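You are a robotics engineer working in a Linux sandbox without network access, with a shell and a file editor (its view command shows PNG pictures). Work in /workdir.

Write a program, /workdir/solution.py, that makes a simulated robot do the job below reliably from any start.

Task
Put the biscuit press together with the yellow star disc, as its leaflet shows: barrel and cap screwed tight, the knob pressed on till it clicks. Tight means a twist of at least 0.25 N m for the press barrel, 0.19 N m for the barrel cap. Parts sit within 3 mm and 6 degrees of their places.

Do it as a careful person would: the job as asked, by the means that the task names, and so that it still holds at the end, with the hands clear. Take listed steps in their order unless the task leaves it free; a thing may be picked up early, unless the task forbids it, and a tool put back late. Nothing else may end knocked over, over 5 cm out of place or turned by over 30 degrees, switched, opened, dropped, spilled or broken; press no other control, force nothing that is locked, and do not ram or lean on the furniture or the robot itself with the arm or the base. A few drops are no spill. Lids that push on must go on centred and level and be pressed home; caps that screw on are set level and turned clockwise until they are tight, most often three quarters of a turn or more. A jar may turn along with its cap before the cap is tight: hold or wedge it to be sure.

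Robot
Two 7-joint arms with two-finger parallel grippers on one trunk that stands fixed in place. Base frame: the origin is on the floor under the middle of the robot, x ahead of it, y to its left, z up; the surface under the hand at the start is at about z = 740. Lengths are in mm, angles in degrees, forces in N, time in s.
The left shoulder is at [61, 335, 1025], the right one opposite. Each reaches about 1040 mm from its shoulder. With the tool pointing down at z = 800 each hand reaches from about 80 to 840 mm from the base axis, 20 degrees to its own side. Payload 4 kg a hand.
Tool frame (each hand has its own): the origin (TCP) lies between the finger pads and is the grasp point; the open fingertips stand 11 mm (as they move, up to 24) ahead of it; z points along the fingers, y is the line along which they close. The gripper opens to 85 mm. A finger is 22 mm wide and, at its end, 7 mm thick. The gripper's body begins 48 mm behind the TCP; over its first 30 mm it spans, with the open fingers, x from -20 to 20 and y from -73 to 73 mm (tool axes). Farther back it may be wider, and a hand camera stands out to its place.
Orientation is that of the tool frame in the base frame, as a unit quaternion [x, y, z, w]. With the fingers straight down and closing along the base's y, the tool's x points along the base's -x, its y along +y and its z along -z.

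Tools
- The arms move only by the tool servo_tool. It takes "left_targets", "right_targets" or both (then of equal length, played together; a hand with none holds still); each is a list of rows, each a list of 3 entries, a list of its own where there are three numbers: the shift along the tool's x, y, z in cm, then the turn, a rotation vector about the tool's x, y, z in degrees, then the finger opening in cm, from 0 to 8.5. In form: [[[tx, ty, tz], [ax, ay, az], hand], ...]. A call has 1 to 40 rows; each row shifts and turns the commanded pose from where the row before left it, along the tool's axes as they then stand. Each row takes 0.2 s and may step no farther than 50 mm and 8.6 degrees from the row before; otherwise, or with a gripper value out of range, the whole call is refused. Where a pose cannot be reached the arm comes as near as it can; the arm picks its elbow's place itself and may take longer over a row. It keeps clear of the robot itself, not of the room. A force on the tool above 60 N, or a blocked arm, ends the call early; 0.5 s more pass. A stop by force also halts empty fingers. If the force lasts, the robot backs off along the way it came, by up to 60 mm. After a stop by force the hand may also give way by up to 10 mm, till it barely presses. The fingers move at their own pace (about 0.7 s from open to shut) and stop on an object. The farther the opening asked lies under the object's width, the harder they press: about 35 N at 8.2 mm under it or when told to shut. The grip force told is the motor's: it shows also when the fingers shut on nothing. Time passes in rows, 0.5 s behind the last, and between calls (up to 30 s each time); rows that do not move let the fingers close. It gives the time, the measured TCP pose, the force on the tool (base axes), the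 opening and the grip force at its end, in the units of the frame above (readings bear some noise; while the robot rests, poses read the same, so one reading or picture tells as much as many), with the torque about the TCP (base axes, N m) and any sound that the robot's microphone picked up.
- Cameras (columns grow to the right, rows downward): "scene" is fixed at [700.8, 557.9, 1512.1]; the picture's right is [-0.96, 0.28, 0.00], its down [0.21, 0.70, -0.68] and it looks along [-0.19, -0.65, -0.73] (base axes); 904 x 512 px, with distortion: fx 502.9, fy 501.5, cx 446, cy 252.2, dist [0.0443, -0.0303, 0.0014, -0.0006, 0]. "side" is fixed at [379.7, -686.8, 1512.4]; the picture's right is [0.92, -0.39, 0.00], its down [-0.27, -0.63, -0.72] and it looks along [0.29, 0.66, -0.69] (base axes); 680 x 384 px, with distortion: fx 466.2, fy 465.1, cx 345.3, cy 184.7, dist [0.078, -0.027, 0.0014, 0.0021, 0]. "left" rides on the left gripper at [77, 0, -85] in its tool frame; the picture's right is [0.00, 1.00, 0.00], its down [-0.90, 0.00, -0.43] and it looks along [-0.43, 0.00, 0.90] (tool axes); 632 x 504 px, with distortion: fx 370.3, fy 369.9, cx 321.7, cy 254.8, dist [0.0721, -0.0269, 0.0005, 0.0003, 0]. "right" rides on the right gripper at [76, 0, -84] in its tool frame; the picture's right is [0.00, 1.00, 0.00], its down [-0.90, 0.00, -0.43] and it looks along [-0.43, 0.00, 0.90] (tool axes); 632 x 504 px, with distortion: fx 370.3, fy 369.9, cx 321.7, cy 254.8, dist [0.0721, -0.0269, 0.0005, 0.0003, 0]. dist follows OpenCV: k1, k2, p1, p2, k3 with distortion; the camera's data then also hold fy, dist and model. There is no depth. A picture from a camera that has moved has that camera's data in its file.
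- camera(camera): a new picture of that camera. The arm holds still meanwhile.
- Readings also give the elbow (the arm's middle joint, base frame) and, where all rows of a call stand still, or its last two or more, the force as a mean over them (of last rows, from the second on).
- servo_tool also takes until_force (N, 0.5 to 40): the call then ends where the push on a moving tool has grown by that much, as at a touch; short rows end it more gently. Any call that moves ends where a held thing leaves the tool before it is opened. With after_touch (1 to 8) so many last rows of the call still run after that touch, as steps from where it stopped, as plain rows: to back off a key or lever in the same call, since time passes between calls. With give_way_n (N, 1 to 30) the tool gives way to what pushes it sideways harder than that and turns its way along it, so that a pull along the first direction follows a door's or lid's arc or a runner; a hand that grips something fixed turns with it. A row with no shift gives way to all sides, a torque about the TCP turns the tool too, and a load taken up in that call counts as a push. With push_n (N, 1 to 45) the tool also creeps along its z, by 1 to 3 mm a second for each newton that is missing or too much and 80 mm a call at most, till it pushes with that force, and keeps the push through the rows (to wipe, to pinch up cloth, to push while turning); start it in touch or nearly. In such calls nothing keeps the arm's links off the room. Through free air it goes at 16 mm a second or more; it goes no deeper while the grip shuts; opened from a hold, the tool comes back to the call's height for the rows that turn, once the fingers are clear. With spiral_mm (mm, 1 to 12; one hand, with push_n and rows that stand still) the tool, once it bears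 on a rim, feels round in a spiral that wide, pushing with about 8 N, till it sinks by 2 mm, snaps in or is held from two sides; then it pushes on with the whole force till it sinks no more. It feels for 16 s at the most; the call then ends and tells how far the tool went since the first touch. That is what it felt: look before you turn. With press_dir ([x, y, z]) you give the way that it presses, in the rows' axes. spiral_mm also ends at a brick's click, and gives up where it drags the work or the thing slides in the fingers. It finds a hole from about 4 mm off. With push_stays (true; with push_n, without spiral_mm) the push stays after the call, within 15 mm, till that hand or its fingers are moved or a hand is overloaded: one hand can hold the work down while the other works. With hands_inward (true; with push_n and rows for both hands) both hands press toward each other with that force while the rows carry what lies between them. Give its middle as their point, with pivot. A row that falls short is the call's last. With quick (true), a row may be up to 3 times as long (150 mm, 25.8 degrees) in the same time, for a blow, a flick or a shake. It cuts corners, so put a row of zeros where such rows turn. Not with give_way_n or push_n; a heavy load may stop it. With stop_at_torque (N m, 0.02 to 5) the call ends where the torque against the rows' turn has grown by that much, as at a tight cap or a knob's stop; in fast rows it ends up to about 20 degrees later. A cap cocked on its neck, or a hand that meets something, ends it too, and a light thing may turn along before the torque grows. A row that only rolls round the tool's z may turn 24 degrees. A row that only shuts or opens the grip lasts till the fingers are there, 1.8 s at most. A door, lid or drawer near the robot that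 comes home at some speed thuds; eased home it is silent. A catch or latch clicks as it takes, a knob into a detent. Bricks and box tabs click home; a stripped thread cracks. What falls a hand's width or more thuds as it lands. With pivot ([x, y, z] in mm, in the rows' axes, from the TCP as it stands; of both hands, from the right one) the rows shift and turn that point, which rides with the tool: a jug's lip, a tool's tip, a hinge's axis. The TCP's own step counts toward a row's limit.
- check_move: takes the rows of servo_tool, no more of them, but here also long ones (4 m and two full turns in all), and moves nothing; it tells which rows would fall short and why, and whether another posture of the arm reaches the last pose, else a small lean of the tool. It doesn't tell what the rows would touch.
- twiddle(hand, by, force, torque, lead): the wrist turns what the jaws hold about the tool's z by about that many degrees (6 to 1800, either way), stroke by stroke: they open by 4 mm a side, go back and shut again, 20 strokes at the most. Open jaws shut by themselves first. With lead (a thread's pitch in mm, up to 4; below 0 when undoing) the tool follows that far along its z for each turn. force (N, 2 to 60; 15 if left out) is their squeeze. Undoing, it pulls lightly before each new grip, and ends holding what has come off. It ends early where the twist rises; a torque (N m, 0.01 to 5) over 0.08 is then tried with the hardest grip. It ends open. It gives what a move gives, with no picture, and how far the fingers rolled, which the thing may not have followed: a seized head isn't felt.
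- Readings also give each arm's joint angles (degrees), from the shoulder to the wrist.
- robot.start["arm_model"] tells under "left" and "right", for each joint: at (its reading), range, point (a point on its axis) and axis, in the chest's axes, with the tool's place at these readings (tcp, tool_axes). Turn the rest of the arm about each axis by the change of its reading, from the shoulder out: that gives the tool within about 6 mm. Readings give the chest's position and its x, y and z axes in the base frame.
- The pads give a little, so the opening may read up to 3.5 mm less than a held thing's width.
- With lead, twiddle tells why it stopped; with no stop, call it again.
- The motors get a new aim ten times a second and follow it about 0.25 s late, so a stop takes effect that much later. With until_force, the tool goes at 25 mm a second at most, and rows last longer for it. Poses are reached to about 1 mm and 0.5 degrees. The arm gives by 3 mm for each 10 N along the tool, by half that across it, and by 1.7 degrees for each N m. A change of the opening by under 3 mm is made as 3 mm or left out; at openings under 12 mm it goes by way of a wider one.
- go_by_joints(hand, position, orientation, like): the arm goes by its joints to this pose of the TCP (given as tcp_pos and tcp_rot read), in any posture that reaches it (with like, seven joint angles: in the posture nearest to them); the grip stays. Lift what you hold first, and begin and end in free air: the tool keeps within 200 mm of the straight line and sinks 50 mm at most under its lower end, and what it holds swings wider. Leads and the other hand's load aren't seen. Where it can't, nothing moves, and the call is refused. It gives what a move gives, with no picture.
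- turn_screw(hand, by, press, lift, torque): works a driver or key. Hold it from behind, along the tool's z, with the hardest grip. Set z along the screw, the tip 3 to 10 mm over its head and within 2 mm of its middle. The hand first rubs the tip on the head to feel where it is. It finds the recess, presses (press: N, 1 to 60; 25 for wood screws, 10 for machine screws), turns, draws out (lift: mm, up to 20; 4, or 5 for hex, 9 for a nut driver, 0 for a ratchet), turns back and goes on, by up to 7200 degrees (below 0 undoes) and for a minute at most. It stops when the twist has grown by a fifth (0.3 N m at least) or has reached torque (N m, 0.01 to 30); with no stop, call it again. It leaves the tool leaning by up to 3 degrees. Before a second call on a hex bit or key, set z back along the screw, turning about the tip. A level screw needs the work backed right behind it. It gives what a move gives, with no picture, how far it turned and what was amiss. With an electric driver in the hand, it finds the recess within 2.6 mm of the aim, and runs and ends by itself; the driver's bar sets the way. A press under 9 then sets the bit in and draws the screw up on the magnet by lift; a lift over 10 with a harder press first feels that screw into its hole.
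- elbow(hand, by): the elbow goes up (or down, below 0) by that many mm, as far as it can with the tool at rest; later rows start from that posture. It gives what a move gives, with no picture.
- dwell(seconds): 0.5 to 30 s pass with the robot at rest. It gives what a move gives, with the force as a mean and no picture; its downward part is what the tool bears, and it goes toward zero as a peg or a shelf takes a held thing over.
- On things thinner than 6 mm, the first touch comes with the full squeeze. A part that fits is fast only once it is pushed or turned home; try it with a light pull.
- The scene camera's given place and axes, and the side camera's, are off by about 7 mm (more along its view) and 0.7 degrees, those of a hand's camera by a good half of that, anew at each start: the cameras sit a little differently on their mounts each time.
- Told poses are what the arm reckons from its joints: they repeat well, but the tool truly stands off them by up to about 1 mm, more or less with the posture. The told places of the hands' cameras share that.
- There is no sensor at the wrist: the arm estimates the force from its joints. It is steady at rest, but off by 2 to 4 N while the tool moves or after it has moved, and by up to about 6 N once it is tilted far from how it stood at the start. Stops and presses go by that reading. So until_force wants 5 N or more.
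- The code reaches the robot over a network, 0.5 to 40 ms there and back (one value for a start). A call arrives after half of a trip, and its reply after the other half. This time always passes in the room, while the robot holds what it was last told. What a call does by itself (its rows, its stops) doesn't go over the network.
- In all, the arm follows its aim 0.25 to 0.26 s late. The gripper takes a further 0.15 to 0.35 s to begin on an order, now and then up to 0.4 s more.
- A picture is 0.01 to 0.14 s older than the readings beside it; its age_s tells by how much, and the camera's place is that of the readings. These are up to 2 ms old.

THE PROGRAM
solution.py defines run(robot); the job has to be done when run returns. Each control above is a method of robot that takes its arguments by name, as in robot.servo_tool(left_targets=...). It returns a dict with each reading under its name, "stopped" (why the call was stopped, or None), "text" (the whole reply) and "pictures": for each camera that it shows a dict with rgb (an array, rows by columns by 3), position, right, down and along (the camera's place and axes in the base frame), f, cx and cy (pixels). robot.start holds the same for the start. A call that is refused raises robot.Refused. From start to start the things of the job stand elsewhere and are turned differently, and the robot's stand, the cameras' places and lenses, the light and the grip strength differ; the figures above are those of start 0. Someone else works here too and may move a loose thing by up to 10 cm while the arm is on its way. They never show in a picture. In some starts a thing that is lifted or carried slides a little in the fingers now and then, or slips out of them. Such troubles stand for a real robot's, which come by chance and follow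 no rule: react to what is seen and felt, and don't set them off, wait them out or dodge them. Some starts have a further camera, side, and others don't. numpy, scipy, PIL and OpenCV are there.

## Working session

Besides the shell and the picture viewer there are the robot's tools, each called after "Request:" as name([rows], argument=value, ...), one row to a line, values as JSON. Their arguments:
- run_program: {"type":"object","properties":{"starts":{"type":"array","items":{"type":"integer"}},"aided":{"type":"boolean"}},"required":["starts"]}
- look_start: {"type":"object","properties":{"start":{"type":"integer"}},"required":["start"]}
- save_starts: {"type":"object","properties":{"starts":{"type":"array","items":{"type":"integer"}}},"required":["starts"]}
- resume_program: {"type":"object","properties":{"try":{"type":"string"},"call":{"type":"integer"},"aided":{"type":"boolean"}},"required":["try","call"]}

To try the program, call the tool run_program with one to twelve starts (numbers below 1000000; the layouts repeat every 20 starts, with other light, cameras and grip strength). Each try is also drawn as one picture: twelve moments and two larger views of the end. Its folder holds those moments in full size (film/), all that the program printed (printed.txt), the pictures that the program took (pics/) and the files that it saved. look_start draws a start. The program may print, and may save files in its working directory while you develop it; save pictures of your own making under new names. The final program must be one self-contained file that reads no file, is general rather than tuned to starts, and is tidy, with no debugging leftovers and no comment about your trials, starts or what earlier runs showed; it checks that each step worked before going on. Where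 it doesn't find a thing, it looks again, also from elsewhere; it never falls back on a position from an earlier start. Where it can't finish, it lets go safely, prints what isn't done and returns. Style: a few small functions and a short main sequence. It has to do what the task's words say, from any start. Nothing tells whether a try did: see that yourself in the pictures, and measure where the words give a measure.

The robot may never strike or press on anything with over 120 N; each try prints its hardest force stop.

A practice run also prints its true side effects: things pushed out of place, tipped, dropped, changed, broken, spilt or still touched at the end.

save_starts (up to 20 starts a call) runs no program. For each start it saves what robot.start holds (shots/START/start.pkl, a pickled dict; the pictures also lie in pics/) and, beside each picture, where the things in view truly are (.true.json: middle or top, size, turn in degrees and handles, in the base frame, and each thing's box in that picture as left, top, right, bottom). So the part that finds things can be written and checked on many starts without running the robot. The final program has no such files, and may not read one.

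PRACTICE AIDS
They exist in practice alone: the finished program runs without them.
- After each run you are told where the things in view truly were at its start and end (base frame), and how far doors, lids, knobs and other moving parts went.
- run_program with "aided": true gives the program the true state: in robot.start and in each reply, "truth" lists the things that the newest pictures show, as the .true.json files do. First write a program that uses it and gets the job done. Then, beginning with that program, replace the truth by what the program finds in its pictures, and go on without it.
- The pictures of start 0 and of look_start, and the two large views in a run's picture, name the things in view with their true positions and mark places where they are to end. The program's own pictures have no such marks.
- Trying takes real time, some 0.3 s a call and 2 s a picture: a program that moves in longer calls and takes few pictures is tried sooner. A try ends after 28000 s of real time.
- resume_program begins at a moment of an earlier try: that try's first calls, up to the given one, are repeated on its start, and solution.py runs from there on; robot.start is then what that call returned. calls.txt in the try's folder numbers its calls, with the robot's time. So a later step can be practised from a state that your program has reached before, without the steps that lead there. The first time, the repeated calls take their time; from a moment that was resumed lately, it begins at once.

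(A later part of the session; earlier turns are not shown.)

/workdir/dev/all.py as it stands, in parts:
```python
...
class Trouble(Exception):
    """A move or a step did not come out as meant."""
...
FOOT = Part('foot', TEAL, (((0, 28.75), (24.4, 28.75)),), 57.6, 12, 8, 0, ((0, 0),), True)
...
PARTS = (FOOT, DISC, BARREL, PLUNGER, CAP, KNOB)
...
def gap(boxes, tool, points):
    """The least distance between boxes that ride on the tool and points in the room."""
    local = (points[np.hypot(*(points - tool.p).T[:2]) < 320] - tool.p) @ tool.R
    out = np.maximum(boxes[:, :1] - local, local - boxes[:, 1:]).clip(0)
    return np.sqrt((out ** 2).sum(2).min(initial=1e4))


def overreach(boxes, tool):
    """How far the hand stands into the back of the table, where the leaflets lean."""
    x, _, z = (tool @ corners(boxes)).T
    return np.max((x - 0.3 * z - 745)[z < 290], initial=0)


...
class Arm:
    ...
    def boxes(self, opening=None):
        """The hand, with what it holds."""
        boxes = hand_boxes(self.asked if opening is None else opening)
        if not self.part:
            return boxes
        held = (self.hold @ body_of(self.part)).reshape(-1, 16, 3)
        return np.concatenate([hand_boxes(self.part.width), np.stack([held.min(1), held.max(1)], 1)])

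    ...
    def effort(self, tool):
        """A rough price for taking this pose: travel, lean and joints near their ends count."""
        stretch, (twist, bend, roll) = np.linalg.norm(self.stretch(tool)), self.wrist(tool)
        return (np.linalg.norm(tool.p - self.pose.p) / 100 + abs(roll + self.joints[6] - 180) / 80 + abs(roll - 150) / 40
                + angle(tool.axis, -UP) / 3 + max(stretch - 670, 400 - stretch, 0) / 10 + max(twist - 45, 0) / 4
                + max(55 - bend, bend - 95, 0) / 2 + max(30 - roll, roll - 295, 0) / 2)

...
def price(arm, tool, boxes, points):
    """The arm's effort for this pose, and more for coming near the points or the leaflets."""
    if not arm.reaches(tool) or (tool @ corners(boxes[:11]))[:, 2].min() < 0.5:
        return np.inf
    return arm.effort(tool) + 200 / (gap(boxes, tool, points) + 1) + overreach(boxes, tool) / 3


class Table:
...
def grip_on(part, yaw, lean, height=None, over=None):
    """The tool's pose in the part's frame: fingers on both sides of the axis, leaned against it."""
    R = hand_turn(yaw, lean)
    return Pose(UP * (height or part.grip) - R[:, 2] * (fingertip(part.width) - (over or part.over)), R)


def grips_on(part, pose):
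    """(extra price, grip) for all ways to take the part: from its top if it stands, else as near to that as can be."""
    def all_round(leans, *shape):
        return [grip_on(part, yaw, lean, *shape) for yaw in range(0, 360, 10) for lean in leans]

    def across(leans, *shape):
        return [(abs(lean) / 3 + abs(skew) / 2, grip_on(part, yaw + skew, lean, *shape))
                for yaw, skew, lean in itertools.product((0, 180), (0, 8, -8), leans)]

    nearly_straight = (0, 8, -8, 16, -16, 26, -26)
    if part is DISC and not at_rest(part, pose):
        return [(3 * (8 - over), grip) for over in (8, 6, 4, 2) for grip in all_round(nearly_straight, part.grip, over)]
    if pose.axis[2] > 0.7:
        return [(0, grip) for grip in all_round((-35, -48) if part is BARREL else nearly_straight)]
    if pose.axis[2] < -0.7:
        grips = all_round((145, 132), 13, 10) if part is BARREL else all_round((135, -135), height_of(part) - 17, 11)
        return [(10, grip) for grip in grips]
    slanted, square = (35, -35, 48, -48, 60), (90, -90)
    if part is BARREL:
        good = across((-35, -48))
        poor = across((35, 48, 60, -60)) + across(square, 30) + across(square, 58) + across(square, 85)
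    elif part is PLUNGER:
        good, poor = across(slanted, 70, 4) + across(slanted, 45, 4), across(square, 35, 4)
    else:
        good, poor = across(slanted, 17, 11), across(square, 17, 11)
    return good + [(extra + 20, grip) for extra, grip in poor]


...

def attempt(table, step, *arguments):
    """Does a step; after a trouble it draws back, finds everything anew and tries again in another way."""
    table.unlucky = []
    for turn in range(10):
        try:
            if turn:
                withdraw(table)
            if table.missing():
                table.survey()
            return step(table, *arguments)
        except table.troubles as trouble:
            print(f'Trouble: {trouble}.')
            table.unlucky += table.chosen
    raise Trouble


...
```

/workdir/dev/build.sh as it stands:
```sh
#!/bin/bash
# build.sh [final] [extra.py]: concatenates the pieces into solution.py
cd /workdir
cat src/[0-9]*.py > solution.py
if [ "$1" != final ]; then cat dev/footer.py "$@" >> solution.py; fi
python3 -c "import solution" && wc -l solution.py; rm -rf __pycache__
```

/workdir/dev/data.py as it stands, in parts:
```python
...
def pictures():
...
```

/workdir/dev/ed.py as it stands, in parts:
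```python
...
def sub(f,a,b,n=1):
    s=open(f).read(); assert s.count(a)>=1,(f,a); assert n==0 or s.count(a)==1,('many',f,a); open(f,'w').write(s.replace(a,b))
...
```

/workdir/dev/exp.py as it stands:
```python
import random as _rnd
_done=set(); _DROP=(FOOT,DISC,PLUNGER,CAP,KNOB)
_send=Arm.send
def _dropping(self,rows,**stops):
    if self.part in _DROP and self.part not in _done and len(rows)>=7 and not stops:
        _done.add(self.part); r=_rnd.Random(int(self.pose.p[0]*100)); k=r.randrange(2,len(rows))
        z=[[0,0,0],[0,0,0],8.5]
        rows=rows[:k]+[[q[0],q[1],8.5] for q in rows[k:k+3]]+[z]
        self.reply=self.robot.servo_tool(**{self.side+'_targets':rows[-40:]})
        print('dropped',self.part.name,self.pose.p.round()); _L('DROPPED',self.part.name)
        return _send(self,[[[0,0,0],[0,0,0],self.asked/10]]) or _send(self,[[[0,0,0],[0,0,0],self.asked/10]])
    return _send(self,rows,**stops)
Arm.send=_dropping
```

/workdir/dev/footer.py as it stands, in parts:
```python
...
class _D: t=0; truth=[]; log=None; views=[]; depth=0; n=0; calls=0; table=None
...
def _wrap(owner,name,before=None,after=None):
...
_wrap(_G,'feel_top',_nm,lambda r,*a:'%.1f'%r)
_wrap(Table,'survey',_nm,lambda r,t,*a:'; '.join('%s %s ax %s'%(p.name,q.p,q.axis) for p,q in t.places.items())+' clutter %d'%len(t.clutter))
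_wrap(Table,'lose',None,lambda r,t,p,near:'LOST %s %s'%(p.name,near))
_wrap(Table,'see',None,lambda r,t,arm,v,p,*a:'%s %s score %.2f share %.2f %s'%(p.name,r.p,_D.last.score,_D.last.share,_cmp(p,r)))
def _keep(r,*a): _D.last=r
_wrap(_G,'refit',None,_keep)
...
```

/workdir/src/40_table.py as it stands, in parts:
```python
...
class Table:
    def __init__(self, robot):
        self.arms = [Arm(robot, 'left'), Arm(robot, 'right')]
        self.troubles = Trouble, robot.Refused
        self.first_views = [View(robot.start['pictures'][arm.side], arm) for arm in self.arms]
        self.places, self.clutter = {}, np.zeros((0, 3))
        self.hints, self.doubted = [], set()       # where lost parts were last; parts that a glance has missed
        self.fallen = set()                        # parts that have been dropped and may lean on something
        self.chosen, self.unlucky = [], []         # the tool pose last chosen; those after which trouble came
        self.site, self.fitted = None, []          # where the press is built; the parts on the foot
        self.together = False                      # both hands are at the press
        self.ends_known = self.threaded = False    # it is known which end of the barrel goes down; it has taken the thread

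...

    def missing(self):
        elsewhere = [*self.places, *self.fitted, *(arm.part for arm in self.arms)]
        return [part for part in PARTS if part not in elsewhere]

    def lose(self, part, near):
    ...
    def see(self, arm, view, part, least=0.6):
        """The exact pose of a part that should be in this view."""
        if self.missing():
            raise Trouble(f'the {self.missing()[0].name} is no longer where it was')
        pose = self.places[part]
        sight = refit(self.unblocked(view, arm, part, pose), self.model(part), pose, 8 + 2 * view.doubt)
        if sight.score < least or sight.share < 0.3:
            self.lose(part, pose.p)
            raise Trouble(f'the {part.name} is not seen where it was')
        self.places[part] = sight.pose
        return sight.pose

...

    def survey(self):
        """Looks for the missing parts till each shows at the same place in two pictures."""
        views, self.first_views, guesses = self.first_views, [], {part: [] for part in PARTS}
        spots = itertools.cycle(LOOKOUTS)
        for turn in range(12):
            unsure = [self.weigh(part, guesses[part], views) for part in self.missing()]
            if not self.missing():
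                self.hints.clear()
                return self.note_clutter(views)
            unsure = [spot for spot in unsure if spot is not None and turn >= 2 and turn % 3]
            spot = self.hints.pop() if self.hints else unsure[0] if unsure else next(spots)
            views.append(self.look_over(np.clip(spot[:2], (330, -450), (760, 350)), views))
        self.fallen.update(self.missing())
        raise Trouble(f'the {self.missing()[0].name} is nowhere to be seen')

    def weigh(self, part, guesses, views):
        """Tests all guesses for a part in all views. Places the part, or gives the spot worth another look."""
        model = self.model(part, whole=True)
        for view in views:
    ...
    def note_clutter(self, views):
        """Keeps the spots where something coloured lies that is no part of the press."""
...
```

View /workdir/runs/044_start131/film.png

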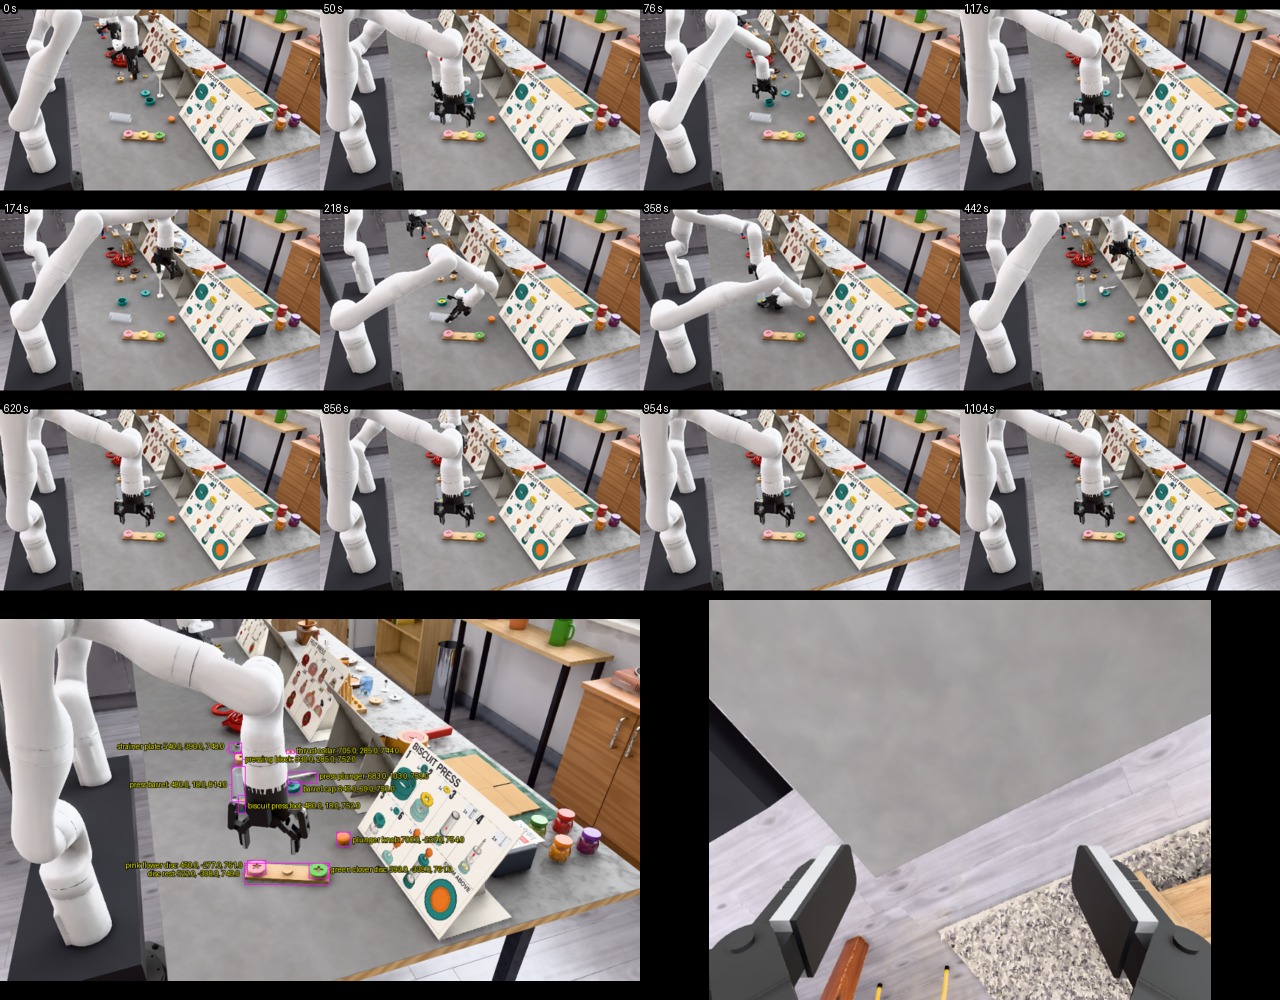

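```bash
cd /workdir; sed -n 305,346p runs/044_start131/log.txt | grep view | head -5; sed -n 426,556p runs/044_start138/log.txt | sed -e 's/  */ /g' | cut -c1-210
```

```text
 399.9 c245    view 41 left
 405.8 c248    view 42 left
 415.6 c253    view 43 right
 426.0 c258    view 44 left
 433.9 c261    view 45 left
 545.1 c330 . R servo 11 [ 634.8 -209.5 299.1] yaw -100 lean 0.2 w 85.1 F [-0.9, -1.0, 1.2] J [17 40 14 49 -9 91 73] ez 604 
 545.1 c331 view 58 right
 548.9 c333 . R servo 10 [442. 68.7 300.3] yaw -100 lean 0.2 w 85.1 F [-1.6, 1.6, 2.4] J [51 35 11 59 -6 87 38] ez 630 
 548.9 c334 view 59 right
 548.9 c334 = survey knob [513.1 67.5 0. ] ax [0. 0. 1.]; foot [403.3 -0.1 0. ] ax [0. 0. 1.]; cap [433.7 35.8 10.9] ax [0.3 0.3 0.9] clutter 411
 548.9 c334 > fit_part cap
 548.9 c334 > place_foot 
 548.9 c334 > insert cap
 548.9 c334 > pick cap
 552.7 c336 . R servo 7 [440.7 42.8 84.2] yaw -130 lean 25.6 w 85.1 F [0.1, 2.0, 1.3] J [ 50 63 16 49 -12 95 12] ez 475 
 552.7 c337 view 60 right
 552.7 c337 = see cap [435.8 40.2 24.9] score 0.92 share 1.00 err [-4.3 -2.6 -5.9] true [437.0, 39.0, 762.0] tilt 29 yaw 32.0
 552.7 c337 TROUBLE in pick the cap does not lie as it did
 552.7 c337 > withdraw 
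 554.6 c338 . R servo 1 [440.4 43.1 84.6] yaw -130 lean 25.6 w 85.1 F [0.1, 2.6, 1.5] J [ 50 63 16 49 -12 95 12] ez 475 
 555.3 c339 . R servo 1 [440.4 43.1 84.6] yaw -130 lean 25.6 w 85.1 F [0.0, 2.6, 1.6] J [ 50 63 16 49 -12 95 12] ez 475 
 556.8 c340 . R servo 5 [460.7 62.7 143.7] yaw -130 lean 25.4 w 85.1 F [-0.1, 0.4, -1.3] J [ 48 65 16 32 -12 109 10] ez 459 
 556.8 c340 > fit_part cap
 556.8 c340 > place_foot 
 556.8 c340 > insert cap
 556.8 c340 > pick cap
 561.9 c341 . R servo 19 [ 439.7 -499.8 275.3] yaw -120 lean 0.3 w 85.1 F [-0.8, 3.4, 0.5] J [-20 16 6 93 -2 71 86] ez 688 
 566.0 c343 . L servo 17 [436.8 36.5 88.9] yaw 66 lean 19.0 w 85.7 F [-1.4, 0.6, 8.1] J [40 47 -9 81 19 69 57] ez 573 
 566.0 c344 view 61 left
 566.0 c344 = lose LOST cap [435.8 40.2 24.9]
 566.0 c344 TROUBLE in see the cap is not seen where it was
 566.0 c344 > withdraw 
 567.8 c345 . L servo 1 [436.5 36.3 89. ] yaw 66 lean 18.6 w 85.1 F [-1.7, -1.5, -0.4] J [ 40 47 -10 81 19 69 57] ez 573 
 568.5 c346 . L servo 1 [436.5 36.3 89.1] yaw 66 lean 18.7 w 85.1 F [-1.5, -1.5, -0.7] J [ 40 47 -10 81 19 69 57] ez 573 
 570.1 c347 . L servo 5 [437.9 14.6 147.6] yaw 66 lean 19.3 w 85.1 F [-0.5, -1.8, -1.9] J [ 42 45 -10 74 18 79 58] ez 585 
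 570.1 c347 > survey 
 572.5 c349 . L servo 9 [442.4 8.8 299.1] yaw 100 lean 0.2 w 85.1 F [1.1, -1.0, -2.0] J [35 27 -8 72 4 81 37] ez 660 
 572.5 c350 view 62 left
 576.9 c351 . L servo 14 [440.8 500.5 274.8] yaw 120 lean 0.5 w 85.1 F [2.0, -0.5, -0.6] J [-14 16 13 93 -4 71 89] ez 688 
 579.6 c353 . R servo 11 [ 634.9 -209.6 301.3] yaw -100 lean 0.4 w 85.1 F [-2.7, 1.3, 1.0] J [10 40 -4 49 3 90 67] ez 606 
 579.6 c354 view 63 right
 583.5 c356 . R servo 10 [440.5 69.5 300.2] yaw -100 lean 0.3 w 85.1 F [-1.4, 1.0, 1.5] J [44 35 -6 59 4 86 32] ez 631 
 583.5 c357 view 64 right
 588.9 c358 . R servo 17 [ 442.6 -500.7 272.1] yaw -119 lean 0.5 w 85.1 F [-2.1, 1.0, -0.3] J [-14 17 14 93 -5 71 90] ez 686 
 592.1 c360 . L servo 13 [613.9 101.8 297.4] yaw 60 lean 0.5 w 85.1 F [1.5, -0.6, 0.7] J [20 43 -6 44 4 93 96] ez 592 
 592.1 c361 view 65 left
 594.8 c363 . L servo 9 [403.9 39.1 300.4] yaw 0 lean 0.3 w 85.1 F [0.7, -0.5, -0.1] J [ 24 22 -24 82 9 77 132] ez 677 
 594.8 c364 view 66 left
 594.8 c364 = survey knob [513.6 65.7 0. ] ax [0. 0. 1.]; foot [403.4 -1.3 0. ] ax [0. 0. 1.]; cap [438.3 40.4 22.4] ax [-0.3 -0.4 -0.9] clutter 411
 594.8 c364 > fit_part cap
 594.8 c364 > place_foot 
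 594.8 c364 > insert cap
 594.8 c364 > pick cap
 604.5 c366 . L servo 38 [437.3 35.6 90.4] yaw -114 lean 20.1 w 86.5 F [-1.4, 0.9, 16.7] J [ 66 50 36 82 -13 68 -97] ez 549 
 605.5 c367 . L servo 2 [437.5 35.7 90.3] yaw -114 lean 19.9 w 86.5 F [-4.5, 1.5, 30.3] J [ 66 50 36 82 -13 68 -97] ez 549 
 607.2 c368 . L elbow 0 {'by': 300} [437.8 35.6 90.4] yaw -114 lean 19.7 w 86.5 F [-1.5, 3.8, 31.8] J [ 49 46 6 82 10 67 -116] ez 574 left hand out of reach, approached as far as the arm can: row 1
 607.2 c369 view 67 left
 607.2 c369 = see cap [438.6 41.1 22.4] score 0.92 share 0.87 err [-1.2 -1.5 -8.5] true [437.0, 39.0, 762.0] tilt 29 yaw 32.0
 608.4 c370 . L servo 2 [439.5 35.6 90.3] yaw -114 lean 18.9 w 85.7 F [0.5, 0.6, 3.2] J [ 48 46 6 82 9 67 -115] ez 575 stops so far: 1, the hardest at 69 N | stopped in row 2 (left hand): the force on the tool 
 608.4 c370 TROUBLE in pick the left arm was stopped: stopped in row 2 (left hand): the force on the tool passed its limit at 69 N (the readings are from after the stop); the commanded pose is now the measured 
 608.4 c370 > withdraw 
 609.1 c371 . L servo 1 [439.6 35.9 90.7] yaw -114 lean 19.0 w 85.1 F [-0.2, 0.2, 4.7] J [ 49 46 6 82 9 67 -115] ez 575 stops so far: 1, the hardest at 69 N
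 609.8 c372 . L servo 1 [439.6 35.8 90.7] yaw -114 lean 19.0 w 85.1 F [-0.3, 0.3, 4.8] J [ 49 46 6 82 9 67 -115] ez 575 stops so far: 1, the hardest at 69 N
 611.4 c373 . L servo 5 [440.6 13.9 150.8] yaw -114 lean 19.3 w 85.1 F [0.4, -2.2, -0.2] J [ 50 44 6 74 9 77 -115] ez 589 stops so far: 1, the hardest at 69 N
 611.4 c373 > fit_part cap
 611.4 c373 > place_foot 
 611.4 c373 > insert cap
 611.4 c373 > pick cap
 616.4 c374 . L servo 22 [438.1 499.6 274.7] yaw 120 lean 0.3 w 85.1 F [0.6, -1.8, 0.8] J [-56 22 -44 92 16 72 69] ez 677 stops so far: 1, the hardest at 69 N
 617.6 c375 . L elbow 0 {'by': 300} [437.8 499.7 275.2] yaw 120 lean 0.1 w 85.1 F [0.9, -1.0, 0.0] J [-49 20 -34 92 11 72 73] ez 682 left hand out of reach, approached as far as the arm can: row 1 | stops so fa
 623.6 c377 . R servo 26 [437.8 43.2 89.1] yaw 26 lean 25.0 w 86.5 F [2.4, 2.3, 16.4] J [ 47 40 -16 101 54 44 106] ez 606 stops so far: 1, the hardest at 69 N
 624.5 c378 . R servo 2 [436.4 42.5 89.5] yaw 26 lean 25.0 w 86.5 F [7.4, 6.3, 25.1] J [ 47 40 -16 101 53 44 106] ez 606 stops so far: 1, the hardest at 69 N
 624.5 c378 TROUBLE in pick the right arm fell short
 624.5 c378 > withdraw 
 626.6 c379 . R servo 1 [437.5 41.9 90. ] yaw 26 lean 24.8 w 85.1 F [-2.5, 4.9, 4.6] J [ 47 41 -17 100 53 44 107] ez 605 stops so far: 1, the hardest at 69 N
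 627.4 c380 . R servo 1 [437.5 41.9 90. ] yaw 26 lean 24.9 w 85.1 F [-2.6, 4.8, 4.4] J [ 47 41 -17 100 53 44 107] ez 605 stops so far: 1, the hardest at 69 N
 628.9 c381 . R servo 5 [404.8 42.7 133.6] yaw 25 lean 25.0 w 85.1 F [-1.5, 0.6, 0.0] J [ 48 34 -19 102 50 48 106] ez 633 stops so far: 1, the hardest at 69 N
 628.9 c381 > fit_part cap
 628.9 c381 > place_foot 
 628.9 c381 > insert cap
 628.9 c381 > pick cap
 636.4 c383 . R servo 34 [435.9 41.3 93.9] yaw -154 lean 25.6 w 86.5 F [-1.0, 0.4, 21.6] J [ 69 39 17 102 24 32 -51] ez 610 stops so far: 1, the hardest at 69 N
 637.3 c384 . R servo 2 [435.6 41.4 93.4] yaw -154 lean 25.3 w 86.5 F [0.1, -1.4, 43.8] J [ 69 39 16 101 24 33 -51] ez 609 stops so far: 1, the hardest at 69 N
 637.3 c384 TROUBLE in pick the right arm fell short
 637.3 c384 > withdraw 
 638.7 c385 . R servo 1 [435.9 41.4 93.4] yaw -154 lean 25.4 w 85.1 F [-0.1, 2.5, 2.0] J [ 69 39 17 101 24 33 -50] ez 609 stops so far: 1, the hardest at 69 N
 639.4 c386 . R servo 1 [435.9 41.4 93.4] yaw -154 lean 25.4 w 85.1 F [-0.2, 2.4, 1.7] J [ 69 39 17 101 24 33 -50] ez 609 stops so far: 1, the hardest at 69 N
 641.0 c387 . R servo 5 [406. 42.9 130.3] yaw -155 lean 24.5 w 85.1 F [0.9, 2.9, 0.7] J [ 72 33 16 104 23 36 -51] ez 636 stops so far: 1, the hardest at 69 N
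 641.0 c387 > fit_part cap
 641.0 c387 > place_foot 
 641.0 c387 > insert cap
 641.0 c387 > pick cap
 645.4 c388 . R servo 19 [ 437.6 -499.9 275. ] yaw -120 lean 0.3 w 85.1 F [-1.8, 2.0, 1.1] J [-3 17 29 94 -9 71 94] ez 687 stops so far: 1, the hardest at 69 N
 646.2 c389 . R elbow 0 {'by': 300} [ 437.5 -500.1 275.1] yaw -120 lean 0.3 w 85.1 F [-1.5, 1.5, 1.4] J [-3 17 29 94 -9 71 94] ez 687 right hand out of reach, approached as far as the arm can: row 1 | stops so 
 650.4 c391 . L servo 17 [438.2 36.7 92.8] yaw 74 lean 23.4 w 86.5 F [-2.3, 2.4, 23.0] J [ 26 57 -38 72 36 86 38] ez 519 stops so far: 1, the hardest at 69 N
 651.3 c392 . L servo 2 [438.5 36.6 92.6] yaw 74 lean 23.5 w 86.5 F [-7.3, 8.7, 42.7] J [ 26 57 -38 72 36 86 39] ez 518 stops so far: 1, the hardest at 69 N
 651.3 c392 TROUBLE in pick the left arm fell short
 651.3 c392 > withdraw 
 652.0 c393 . L servo 1 [438.5 36.5 92.5] yaw 74 lean 23.5 w 86.5 F [-7.3, 8.6, 42.7] J [ 26 57 -38 72 36 86 39] ez 517 stops so far: 1, the hardest at 69 N
 652.8 c394 . L servo 1 [438.5 36.5 92.5] yaw 74 lean 23.5 w 86.5 F [-7.0, 8.6, 42.5] J [ 26 57 -38 72 36 86 39] ez 517 stops so far: 1, the hardest at 69 N
 654.3 c395 . L servo 5 [445.8 10.9 130.5] yaw 76 lean 24.8 w 85.1 F [0.4, -0.2, -1.1] J [ 31 57 -36 63 36 94 39] ez 519 stops so far: 1, the hardest at 69 N
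 654.3 c395 > fit_part cap
 654.3 c395 > place_foot 
 654.3 c395 > insert cap
 654.3 c395 > pick cap
 661.8 c397 . L servo 34 [439.2 35.5 94.3] yaw -106 lean 23.6 w 86.5 F [-2.7, 1.6, 25.9] J [ 46 51 3 73 8 78 -121] ez 551 stops so far: 1, the hardest at 69 N
 662.8 c398 . L servo 2 [439.2 35.1 93.8] yaw -106 lean 23.1 w 86.5 F [-5.8, 4.3, 45.5] J [ 45 51 3 73 8 78 -120] ez 551 stops so far: 1, the hardest at 69 N
 662.8 c398 TROUBLE in pick the left arm fell short
 662.8 c398 > withdraw 
 663.5 c399 . L servo 1 [439.1 34.8 93.5] yaw -106 lean 23.2 w 86.5 F [-5.6, 4.4, 45.5] J [ 45 51 3 73 8 78 -120] ez 551 stops so far: 1, the hardest at 69 N
 664.2 c400 . L servo 1 [439.1 34.8 93.5] yaw -106 lean 23.2 w 86.5 F [-5.6, 4.4, 45.6] J [ 45 51 3 73 8 78 -120] ez 551 stops so far: 1, the hardest at 69 N
 665.8 c401 . L servo 5 [445.7 12.6 128.5] yaw -105 lean 24.5 w 85.1 F [0.4, 0.1, -0.2] J [ 48 51 4 65 8 85 -123] ez 549 stops so far: 1, the hardest at 69 N
 665.8 c401 > fit_part cap
 665.8 c401 > place_foot 
 665.8 c401 > insert cap
 665.8 c401 > pick cap
 674.1 c403 . L servo 38 [436.2 37.4 82.3] yaw 50 lean 17.7 w 85.1 F [1.7, 0.0, -0.1] J [ 26 46 -37 97 52 61 42] ez 580 stops so far: 1, the hardest at 69 N
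 675.7 c404 . L elbow 0 {'by': 300} [436. 37.3 82.6] yaw 50 lean 17.7 w 85.1 F [-0.8, 0.0, -0.8] J [ 40 41 -14 98 35 51 54] ez 606 left hand out of reach, approached as far as the arm can: row 1 | stops so far:
 675.7 c405 view 68 left
 675.7 c405 = lose LOST cap [438.6 41.1 22.4]
 675.7 c405 TROUBLE in see the cap is not seen where it was
 675.7 c405 > withdraw 
 676.6 c406 . L servo 1 [436. 37.4 82.4] yaw 50 lean 17.7 w 85.1 F [-0.8, -0.1, -0.9] J [ 40 41 -14 98 35 51 54] ez 605 stops so far: 1, the hardest at 69 N
 677.3 c407 . L servo 1 [436. 37.4 82.4] yaw 50 lean 17.7 w 85.1 F [-0.8, 0.1, -0.9] J [ 40 41 -14 98 35 51 54] ez 605 stops so far: 1, the hardest at 69 N
 678.8 c408 . L servo 5 [423.1 23.2 144.5] yaw 50 lean 17.7 w 85.1 F [1.1, -1.2, -1.5] J [ 40 35 -17 94 32 60 57] ez 629 stops so far: 1, the hardest at 69 N
 678.8 c408 > survey 
 681.8 c410 . L servo 11 [444.8 9.2 299.6] yaw 100 lean 0.1 w 85.1 F [0.3, -0.9, -0.7] J [ 31 28 -14 72 6 81 35] ez 657 stops so far: 1, the hardest at 69 N
 681.8 c411 view 69 left
 686.2 c412 . L servo 14 [440.2 500.9 275. ] yaw 120 lean 0.3 w 85.1 F [0.1, -2.7, 0.3] J [-21 17 5 93 -1 71 86] ez 688 stops so far: 1, the hardest at 69 N
 689.2 c414 . R servo 11 [ 635.8 -209.8 297.4] yaw -100 lean 0.3 w 85.1 F [-2.3, 0.2, 3.0] J [ 19 41 18 49 -11 92 74] ez 601 stops so far: 1, the hardest at 69 N
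 689.2 c415 view 70 right
 693.0 c417 . R servo 10 [452.4 77.4 299.6] yaw -100 lean 0.3 w 85.1 F [-2.0, 2.2, 1.3] J [53 37 15 56 -9 88 40] ez 620 stops so far: 1, the hardest at 69 N
 693.0 c418 view 71 right
 693.0 c418 = survey knob [513. 67.6 0. ] ax [0. 0. 1.]; foot [404.3 -0.4 0. ] ax [0. 0. 1.]; cap [446.7 49.5 0. ] ax [0. 0. 1.] clutter 411
 693.0 c418 > fit_part cap
 693.0 c418 > place_foot 
```

```bash
cd /workdir; grep -n "DROPPED\|TROUBLE\|LOST\|= survey" runs/044_start135/log.txt | cut -c1-330 | head -24; grep -n "check" runs/044_start135/log.txt | tail -3 | cut -c1-300; cat dev/v.py
```

```text
10:  22.4 c7  = survey foot [632.8  16.8  -0. ] ax [0. 0. 1.]; barrel [ 665.5 -184.3   23.4] ax [-0.8  0.6  0. ]; cap [ 505.8 -157.2    0. ] ax [0. 0. 1.]; knob [518.2  52.2   0. ] ax [0. 0. 1.]; yellow disc [ 611.6 -365.7   19. ] ax [0. 0. 1.]; plunger [ 762.1 -121.7    0. ] ax [0. 0. 1.] clutter 330
26:  54.3 c20        = lose LOST knob [518.2  52.2   0. ]
27:  54.3 c20        TROUBLE in see the knob is no longer where it was
41:  77.0 c34  = survey foot [637.7  21.2  -0. ] ax [0. 0. 1.]; barrel [ 666.3 -183.8   23.4] ax [-0.8  0.6  0. ]; cap [ 506.3 -156.6    0. ] ax [0. 0. 1.]; yellow disc [ 612.4 -365.3   19. ] ax [0. 0. 1.]; plunger [ 762.1 -121.7    0. ] ax [0. 0. 1.]; knob [436.3  77.3  -0. ] ax [0. 0. 1.] clutter 330
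118: 154.2 c88      DROPPED yellow disc
120: 155.7 c89      TROUBLE in insert the yellow disc slipped out of the fingers
122: 155.7 c89    = lose LOST yellow disc [603.2 -23.8   0. ]
135: 174.8 c103  = survey barrel [ 667.8 -184.2   23.4] ax [-0.8  0.6  0. ]; cap [ 508.2 -158.7    0. ] ax [0. 0. 1.]; plunger [ 763.3 -123.2    0. ] ax [0. 0. 1.]; knob [432.9  79.9  -0. ] ax [0. 0. 1.]; foot [540.   -1.6   0. ] ax [0. 0. 1.]; yellow disc [607.7 -23.5  -0. ] ax [0. 0. 1.] clutter 346
192: 243.2 c145        TROUBLE in set_down the barrel slipped out of the fingers
194: 243.2 c145    = lose LOST barrel [399.8 -60.7   0. ]
206: 260.8 c158  = survey cap [ 506.5 -160.     0. ] ax [0. 0. 1.]; plunger [ 763.6 -123.4    0. ] ax [0. 0. 1.]; knob [433.4  78.   -0. ] ax [0. 0. 1.]; foot [538.2   1.7   0. ] ax [0. 0. 1.]; barrel [404.3 -70.1  21. ] ax [-0.7  0.7  0. ] clutter 346
219: 268.9 c165        TROUBLE in pick the barrel is not between the fingers
230: 277.6 c171        = lose LOST foot [538.2   1.7   0. ]
231: 277.6 c171        TROUBLE in see the foot is no longer where it was
246: 298.5 c186  = survey cap [ 508.1 -158.8    0. ] ax [0. 0. 1.]; plunger [ 763.3 -123.5    0. ] ax [0. 0. 1.]; knob [432.6  80.2  -0. ] ax [0. 0. 1.]; barrel [403.3 -69.4  23.4] ax [-0.7  0.7  0. ]; foot [538.9   4.   -0. ] ax [0. 0. 1.] clutter 346
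381: 507.9 c298      DROPPED plunger
383: 509.6 c299      TROUBLE in insert the plunger slipped out of the fingers
385: 509.6 c299    = lose LOST plunger [ 717.9 -112.9    0. ]
391: 519.1 c305  = survey cap [ 506.5 -160.5    0. ] ax [0. 0. 1.]; knob [433.8  80.2  -0. ] ax [0. 0. 1.]; foot [540.2   4.4  -0. ] ax [0. 0. 1.]; plunger [774.4 -82.7  20.5] ax [ 0.5  0.9 -0.1] clutter 346
396: 519.1 c305        TROUBLE in pick there is no way to take the plunger
402: 519.1 c305        TROUBLE in pick there is no way to take the plunger
408: 519.1 c305        TROUBLE in pick there is no way to take the plunger
414: 519.1 c305        TROUBLE in pick there is no way to take the plunger
420: 519.1 c305        TROUBLE in pick there is no way to take the plunger
"""Loads the logged views of a run."""
from load import *
import pickle, mont
BY={p.name:p for p in PARTS}
def views(run):
    out=[]
    for e in pickle.load(open(f'/workdir/runs/{run}/views.pkl','rb')):
        rgb=cv2.imdecode(np.frombuffer(e['png'],np.uint8),1)
        arm=types.SimpleNamespace(table=e['table'],camera_error=Pose(*e['error']),mount=Pose(*e['mount']),opening=e['w'],camera_doubt=e['doubt'])
        v=View(dict(e['pic'],rgb=rgb),arm); v.raw=rgb; v.e=e
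        v.places={BY[k]:Pose(*q) for k,q in e['places'].items()}; v.part=BY.get(e['part']); v.hold=Pose(*e['hold']) if e['hold'] else None
        out.append(v)
    return out
def show(run,ns,cols=3,w=632):
    V=views(run); ims=[]
    for n in ns:
        v=V[n]; items=[(p,q) for p,q in v.places.items() if in_view(v,p,q)>0.3]+([(v.part,v.tool@v.hold)] if v.part else [])
        ims.append(overlay(v,items,mask=False))
    mont.mont(ims,'/workdir/dev/m1.png',cols,w,int(w*504/632),ns)
def load_view(e):
    rgb=cv2.imdecode(np.frombuffer(e['png'],np.uint8),1)
    arm=types.SimpleNamespace(table=e['table'],camera_error=Pose(*e['error']),mount=Pose(*e['mount']),opening=e['w'],camera_doubt=e['doubt'])
    v=View(dict(e['pic'],rgb=rgb),arm); v.raw=rgb; v.e=e
    v.places={BY[k]:Pose(*q) for k,q in e['places'].items()}; v.part=BY.get(e['part']); v.hold=Pose(*e['hold']) if e['hold'] else None
    return v
if __name__=='__main__':
    show(sys.argv[1],[int(a) for a in sys.argv[2:]])
```

```bash
cd /workdir; cp -r src /tmp/src_044; cd dev; cat ed.py; python3 - <<'E'
from ed import *
sub(g,'''    """The least distance between boxes that ride on the tool and points in the room."""''','''    """The least distance between boxes that ride on the tool and points in the room; below 0 if one lies inside."""''')
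sub(g,'''    out = np.maximum(boxes[:, :1] - local, local - boxes[:, 1:]).clip(0)
    return np.sqrt((out ** 2).sum(2).min(initial=1e4))''','''    out = np.maximum(boxes[:, :1] - local, local - boxes[:, 1:])
    return (np.sqrt((out.clip(0) ** 2).sum(2)) + np.minimum(out.max(2), 0)).min(initial=100)''')
sub(t,'''    return arm.effort(tool) + 200 / (gap(boxes, tool, points) + 1) + overreach(boxes, tool) / 3''','''    room = gap(boxes, tool, points)
    nearness = 200 / (room + 1) if room > 0 else 200 - 20 * room if room > -9 else np.inf
    return arm.effort(tool) + nearness + overreach(boxes, tool) / 3''')
E
grep -n "gap(" ../src/*.py
```

```text
import os; os.chdir('/workdir')
g='src/10_geometry.py'; v='src/20_vision.py'; a='src/30_arm.py'; t='src/40_table.py'; h='src/50_handling.py'; s='src/60_steps.py'; f='dev/footer.py'
def sub(f,a,b,n=1):
    s=open(f).read(); assert s.count(a)>=1,(f,a); assert n==0 or s.count(a)==1,('many',f,a); open(f,'w').write(s.replace(a,b))
def between(f,a,b,new):
    s=open(f).read(); i=s.index(a); j=s.index(b,i+1) if b else len(s); open(f,'w').write(s[:i]+new+s[j:])
../src/10_geometry.py:155:def gap(boxes, tool, points):
../src/40_table.py:11:    room = gap(boxes, tool, points)
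../src/40_table.py:116:            if any(gap(boxes, tool, hand) < min(gap(boxes, end, hand), 20) for tool, end in zip(higher, ends)):
../src/40_table.py:119:            if all(gap(boxes, tool, points) > 22 and (tool @ corners(boxes))[:, 2].min() > floor + 25
../src/60_steps.py:62:        while gap(hand_boxes(85), tool, table.obstacles()) < 15:
```

```bash
cd /workdir/dev; python3 - <<'E'
from ed import *
sub(h,'''        return [(abs(lean) / 3 + abs(skew) / 2, grip_on(part, yaw + skew, lean, *shape))
                for yaw, skew, lean in itertools.product((0, 180), (0, 8, -8), leans)]''','''        return [(abs(lean) / 3 + abs(skew) / 2, grip_on(part, yaw + skew, lean, *shape))
                for yaw, skew, lean in itertools.product((0, 180), (0, 8, -8, 20, -20), leans)]''')
sub(h,'''    slanted, square = (35, -35, 48, -48, 60), (90, -90)''','''    slanted, square, backward = (35, -35, 48, -48, 60), (90, -90), (115, -115, 130, -130)''')
sub(h,'''across(slanted, 45, 4), across(square, 35, 4)''','''across(slanted, 45, 4), across(square + backward, 50, 4)''')
sub(h,'''across(slanted, 17, 11), across(square, 17, 11)''','''across(slanted, 17, 11), across(square + backward, 17, 11)''')

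sub(t,'''        self.fallen = set()                        # parts that have been dropped and may lean on something
''','''        self.fallen = set()                        # parts that have been dropped and may lean on something
        self.needed = PARTS                        # the parts whose places must be known to go on
''')
sub(t,'''    def missing(self):
        elsewhere = [*self.places, *self.fitted, *(arm.part for arm in self.arms)]
        return [part for part in PARTS if part not in elsewhere]
''','''    def missing(self, among=PARTS):
        elsewhere = [*self.places, *self.fitted, *(arm.part for arm in self.arms)]
        return [part for part in among if part not in elsewhere]
''')
sub(t,'''        if self.missing():
            raise Trouble(f'the {self.missing()[0].name} is no longer where it was')
''','''        for lost in self.missing(self.needed):
            raise Trouble(f'the {lost.name} is no longer where it was')
''')
sub(t,'''    def survey(self):
        """Looks for the missing parts till each shows at the same place in two pictures."""''','''    def survey(self, urgent):
        """Looks for the missing parts till each shows at the same place in two pictures. Only the urgent ones must."""''')
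sub(t,'''        self.fallen.update(self.missing())
        raise Trouble(f'the {self.missing()[0].name} is nowhere to be seen')
''','''        self.fallen.update(self.missing())
        self.needed = [part for part in PARTS if part in urgent or part not in self.missing()]
        self.note_clutter(views)
        for lost in self.missing(urgent):
            raise Trouble(f'the {lost.name} is nowhere to be seen')
''')
sub(s,'''    table.unlucky = []
    for turn in range(10):''','''    table.unlucky, table.needed = [], PARTS
    for turn in range(10):''')
sub(s,'''            if table.missing():
                table.survey()
            return step(table, *arguments)''','''            if table.missing(table.needed):
                table.survey(urgent=(FOOT, subject))
            return step(table, subject)''')
sub(s,'def attempt(table, step, *arguments):','def attempt(table, step, subject):')
E
grep -n "note_clutter" -A3 ../src/40_table.py | head -30
```

```text
186:                return self.note_clutter(views)
187-            unsure = [spot for spot in unsure if spot is not None and turn >= 2 and turn % 3]
188-            spot = self.hints.pop() if self.hints else unsure[0] if unsure else next(spots)
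189-            views.append(self.look_over(np.clip(spot[:2], (330, -450), (760, 350)), views))
--
192:        self.note_clutter(views)
193-        for lost in self.missing(urgent):
194-            raise Trouble(f'the {lost.name} is nowhere to be seen')
195-
--
218:    def note_clutter(self, views):
219-        """Keeps the spots where something coloured lies that is no part of the press."""
220-        if len(self.clutter) or not views:
221-            return
```

```bash
cd /workdir/dev; python3 - <<'E'
from ed import *
sub(f,"def _keep(r,*a): _D.last=r","""_wrap(Table,'choose',None,lambda r,t,options,what:'%s price %.0f of %d/%d'%(what,[o[0] for o in options if o[2] is r[1]][0],sum(o[0]<np.inf for o in options),len(options)))
def _keep(r,*a): _D.last=r""")
sub(f,"lambda r,t,*a:'; '.join(","lambda r,t,*a,**k:'; '.join(")
E
cd ..; dev/build.sh dev/exp.py
```

```text
1493 solution.py
```

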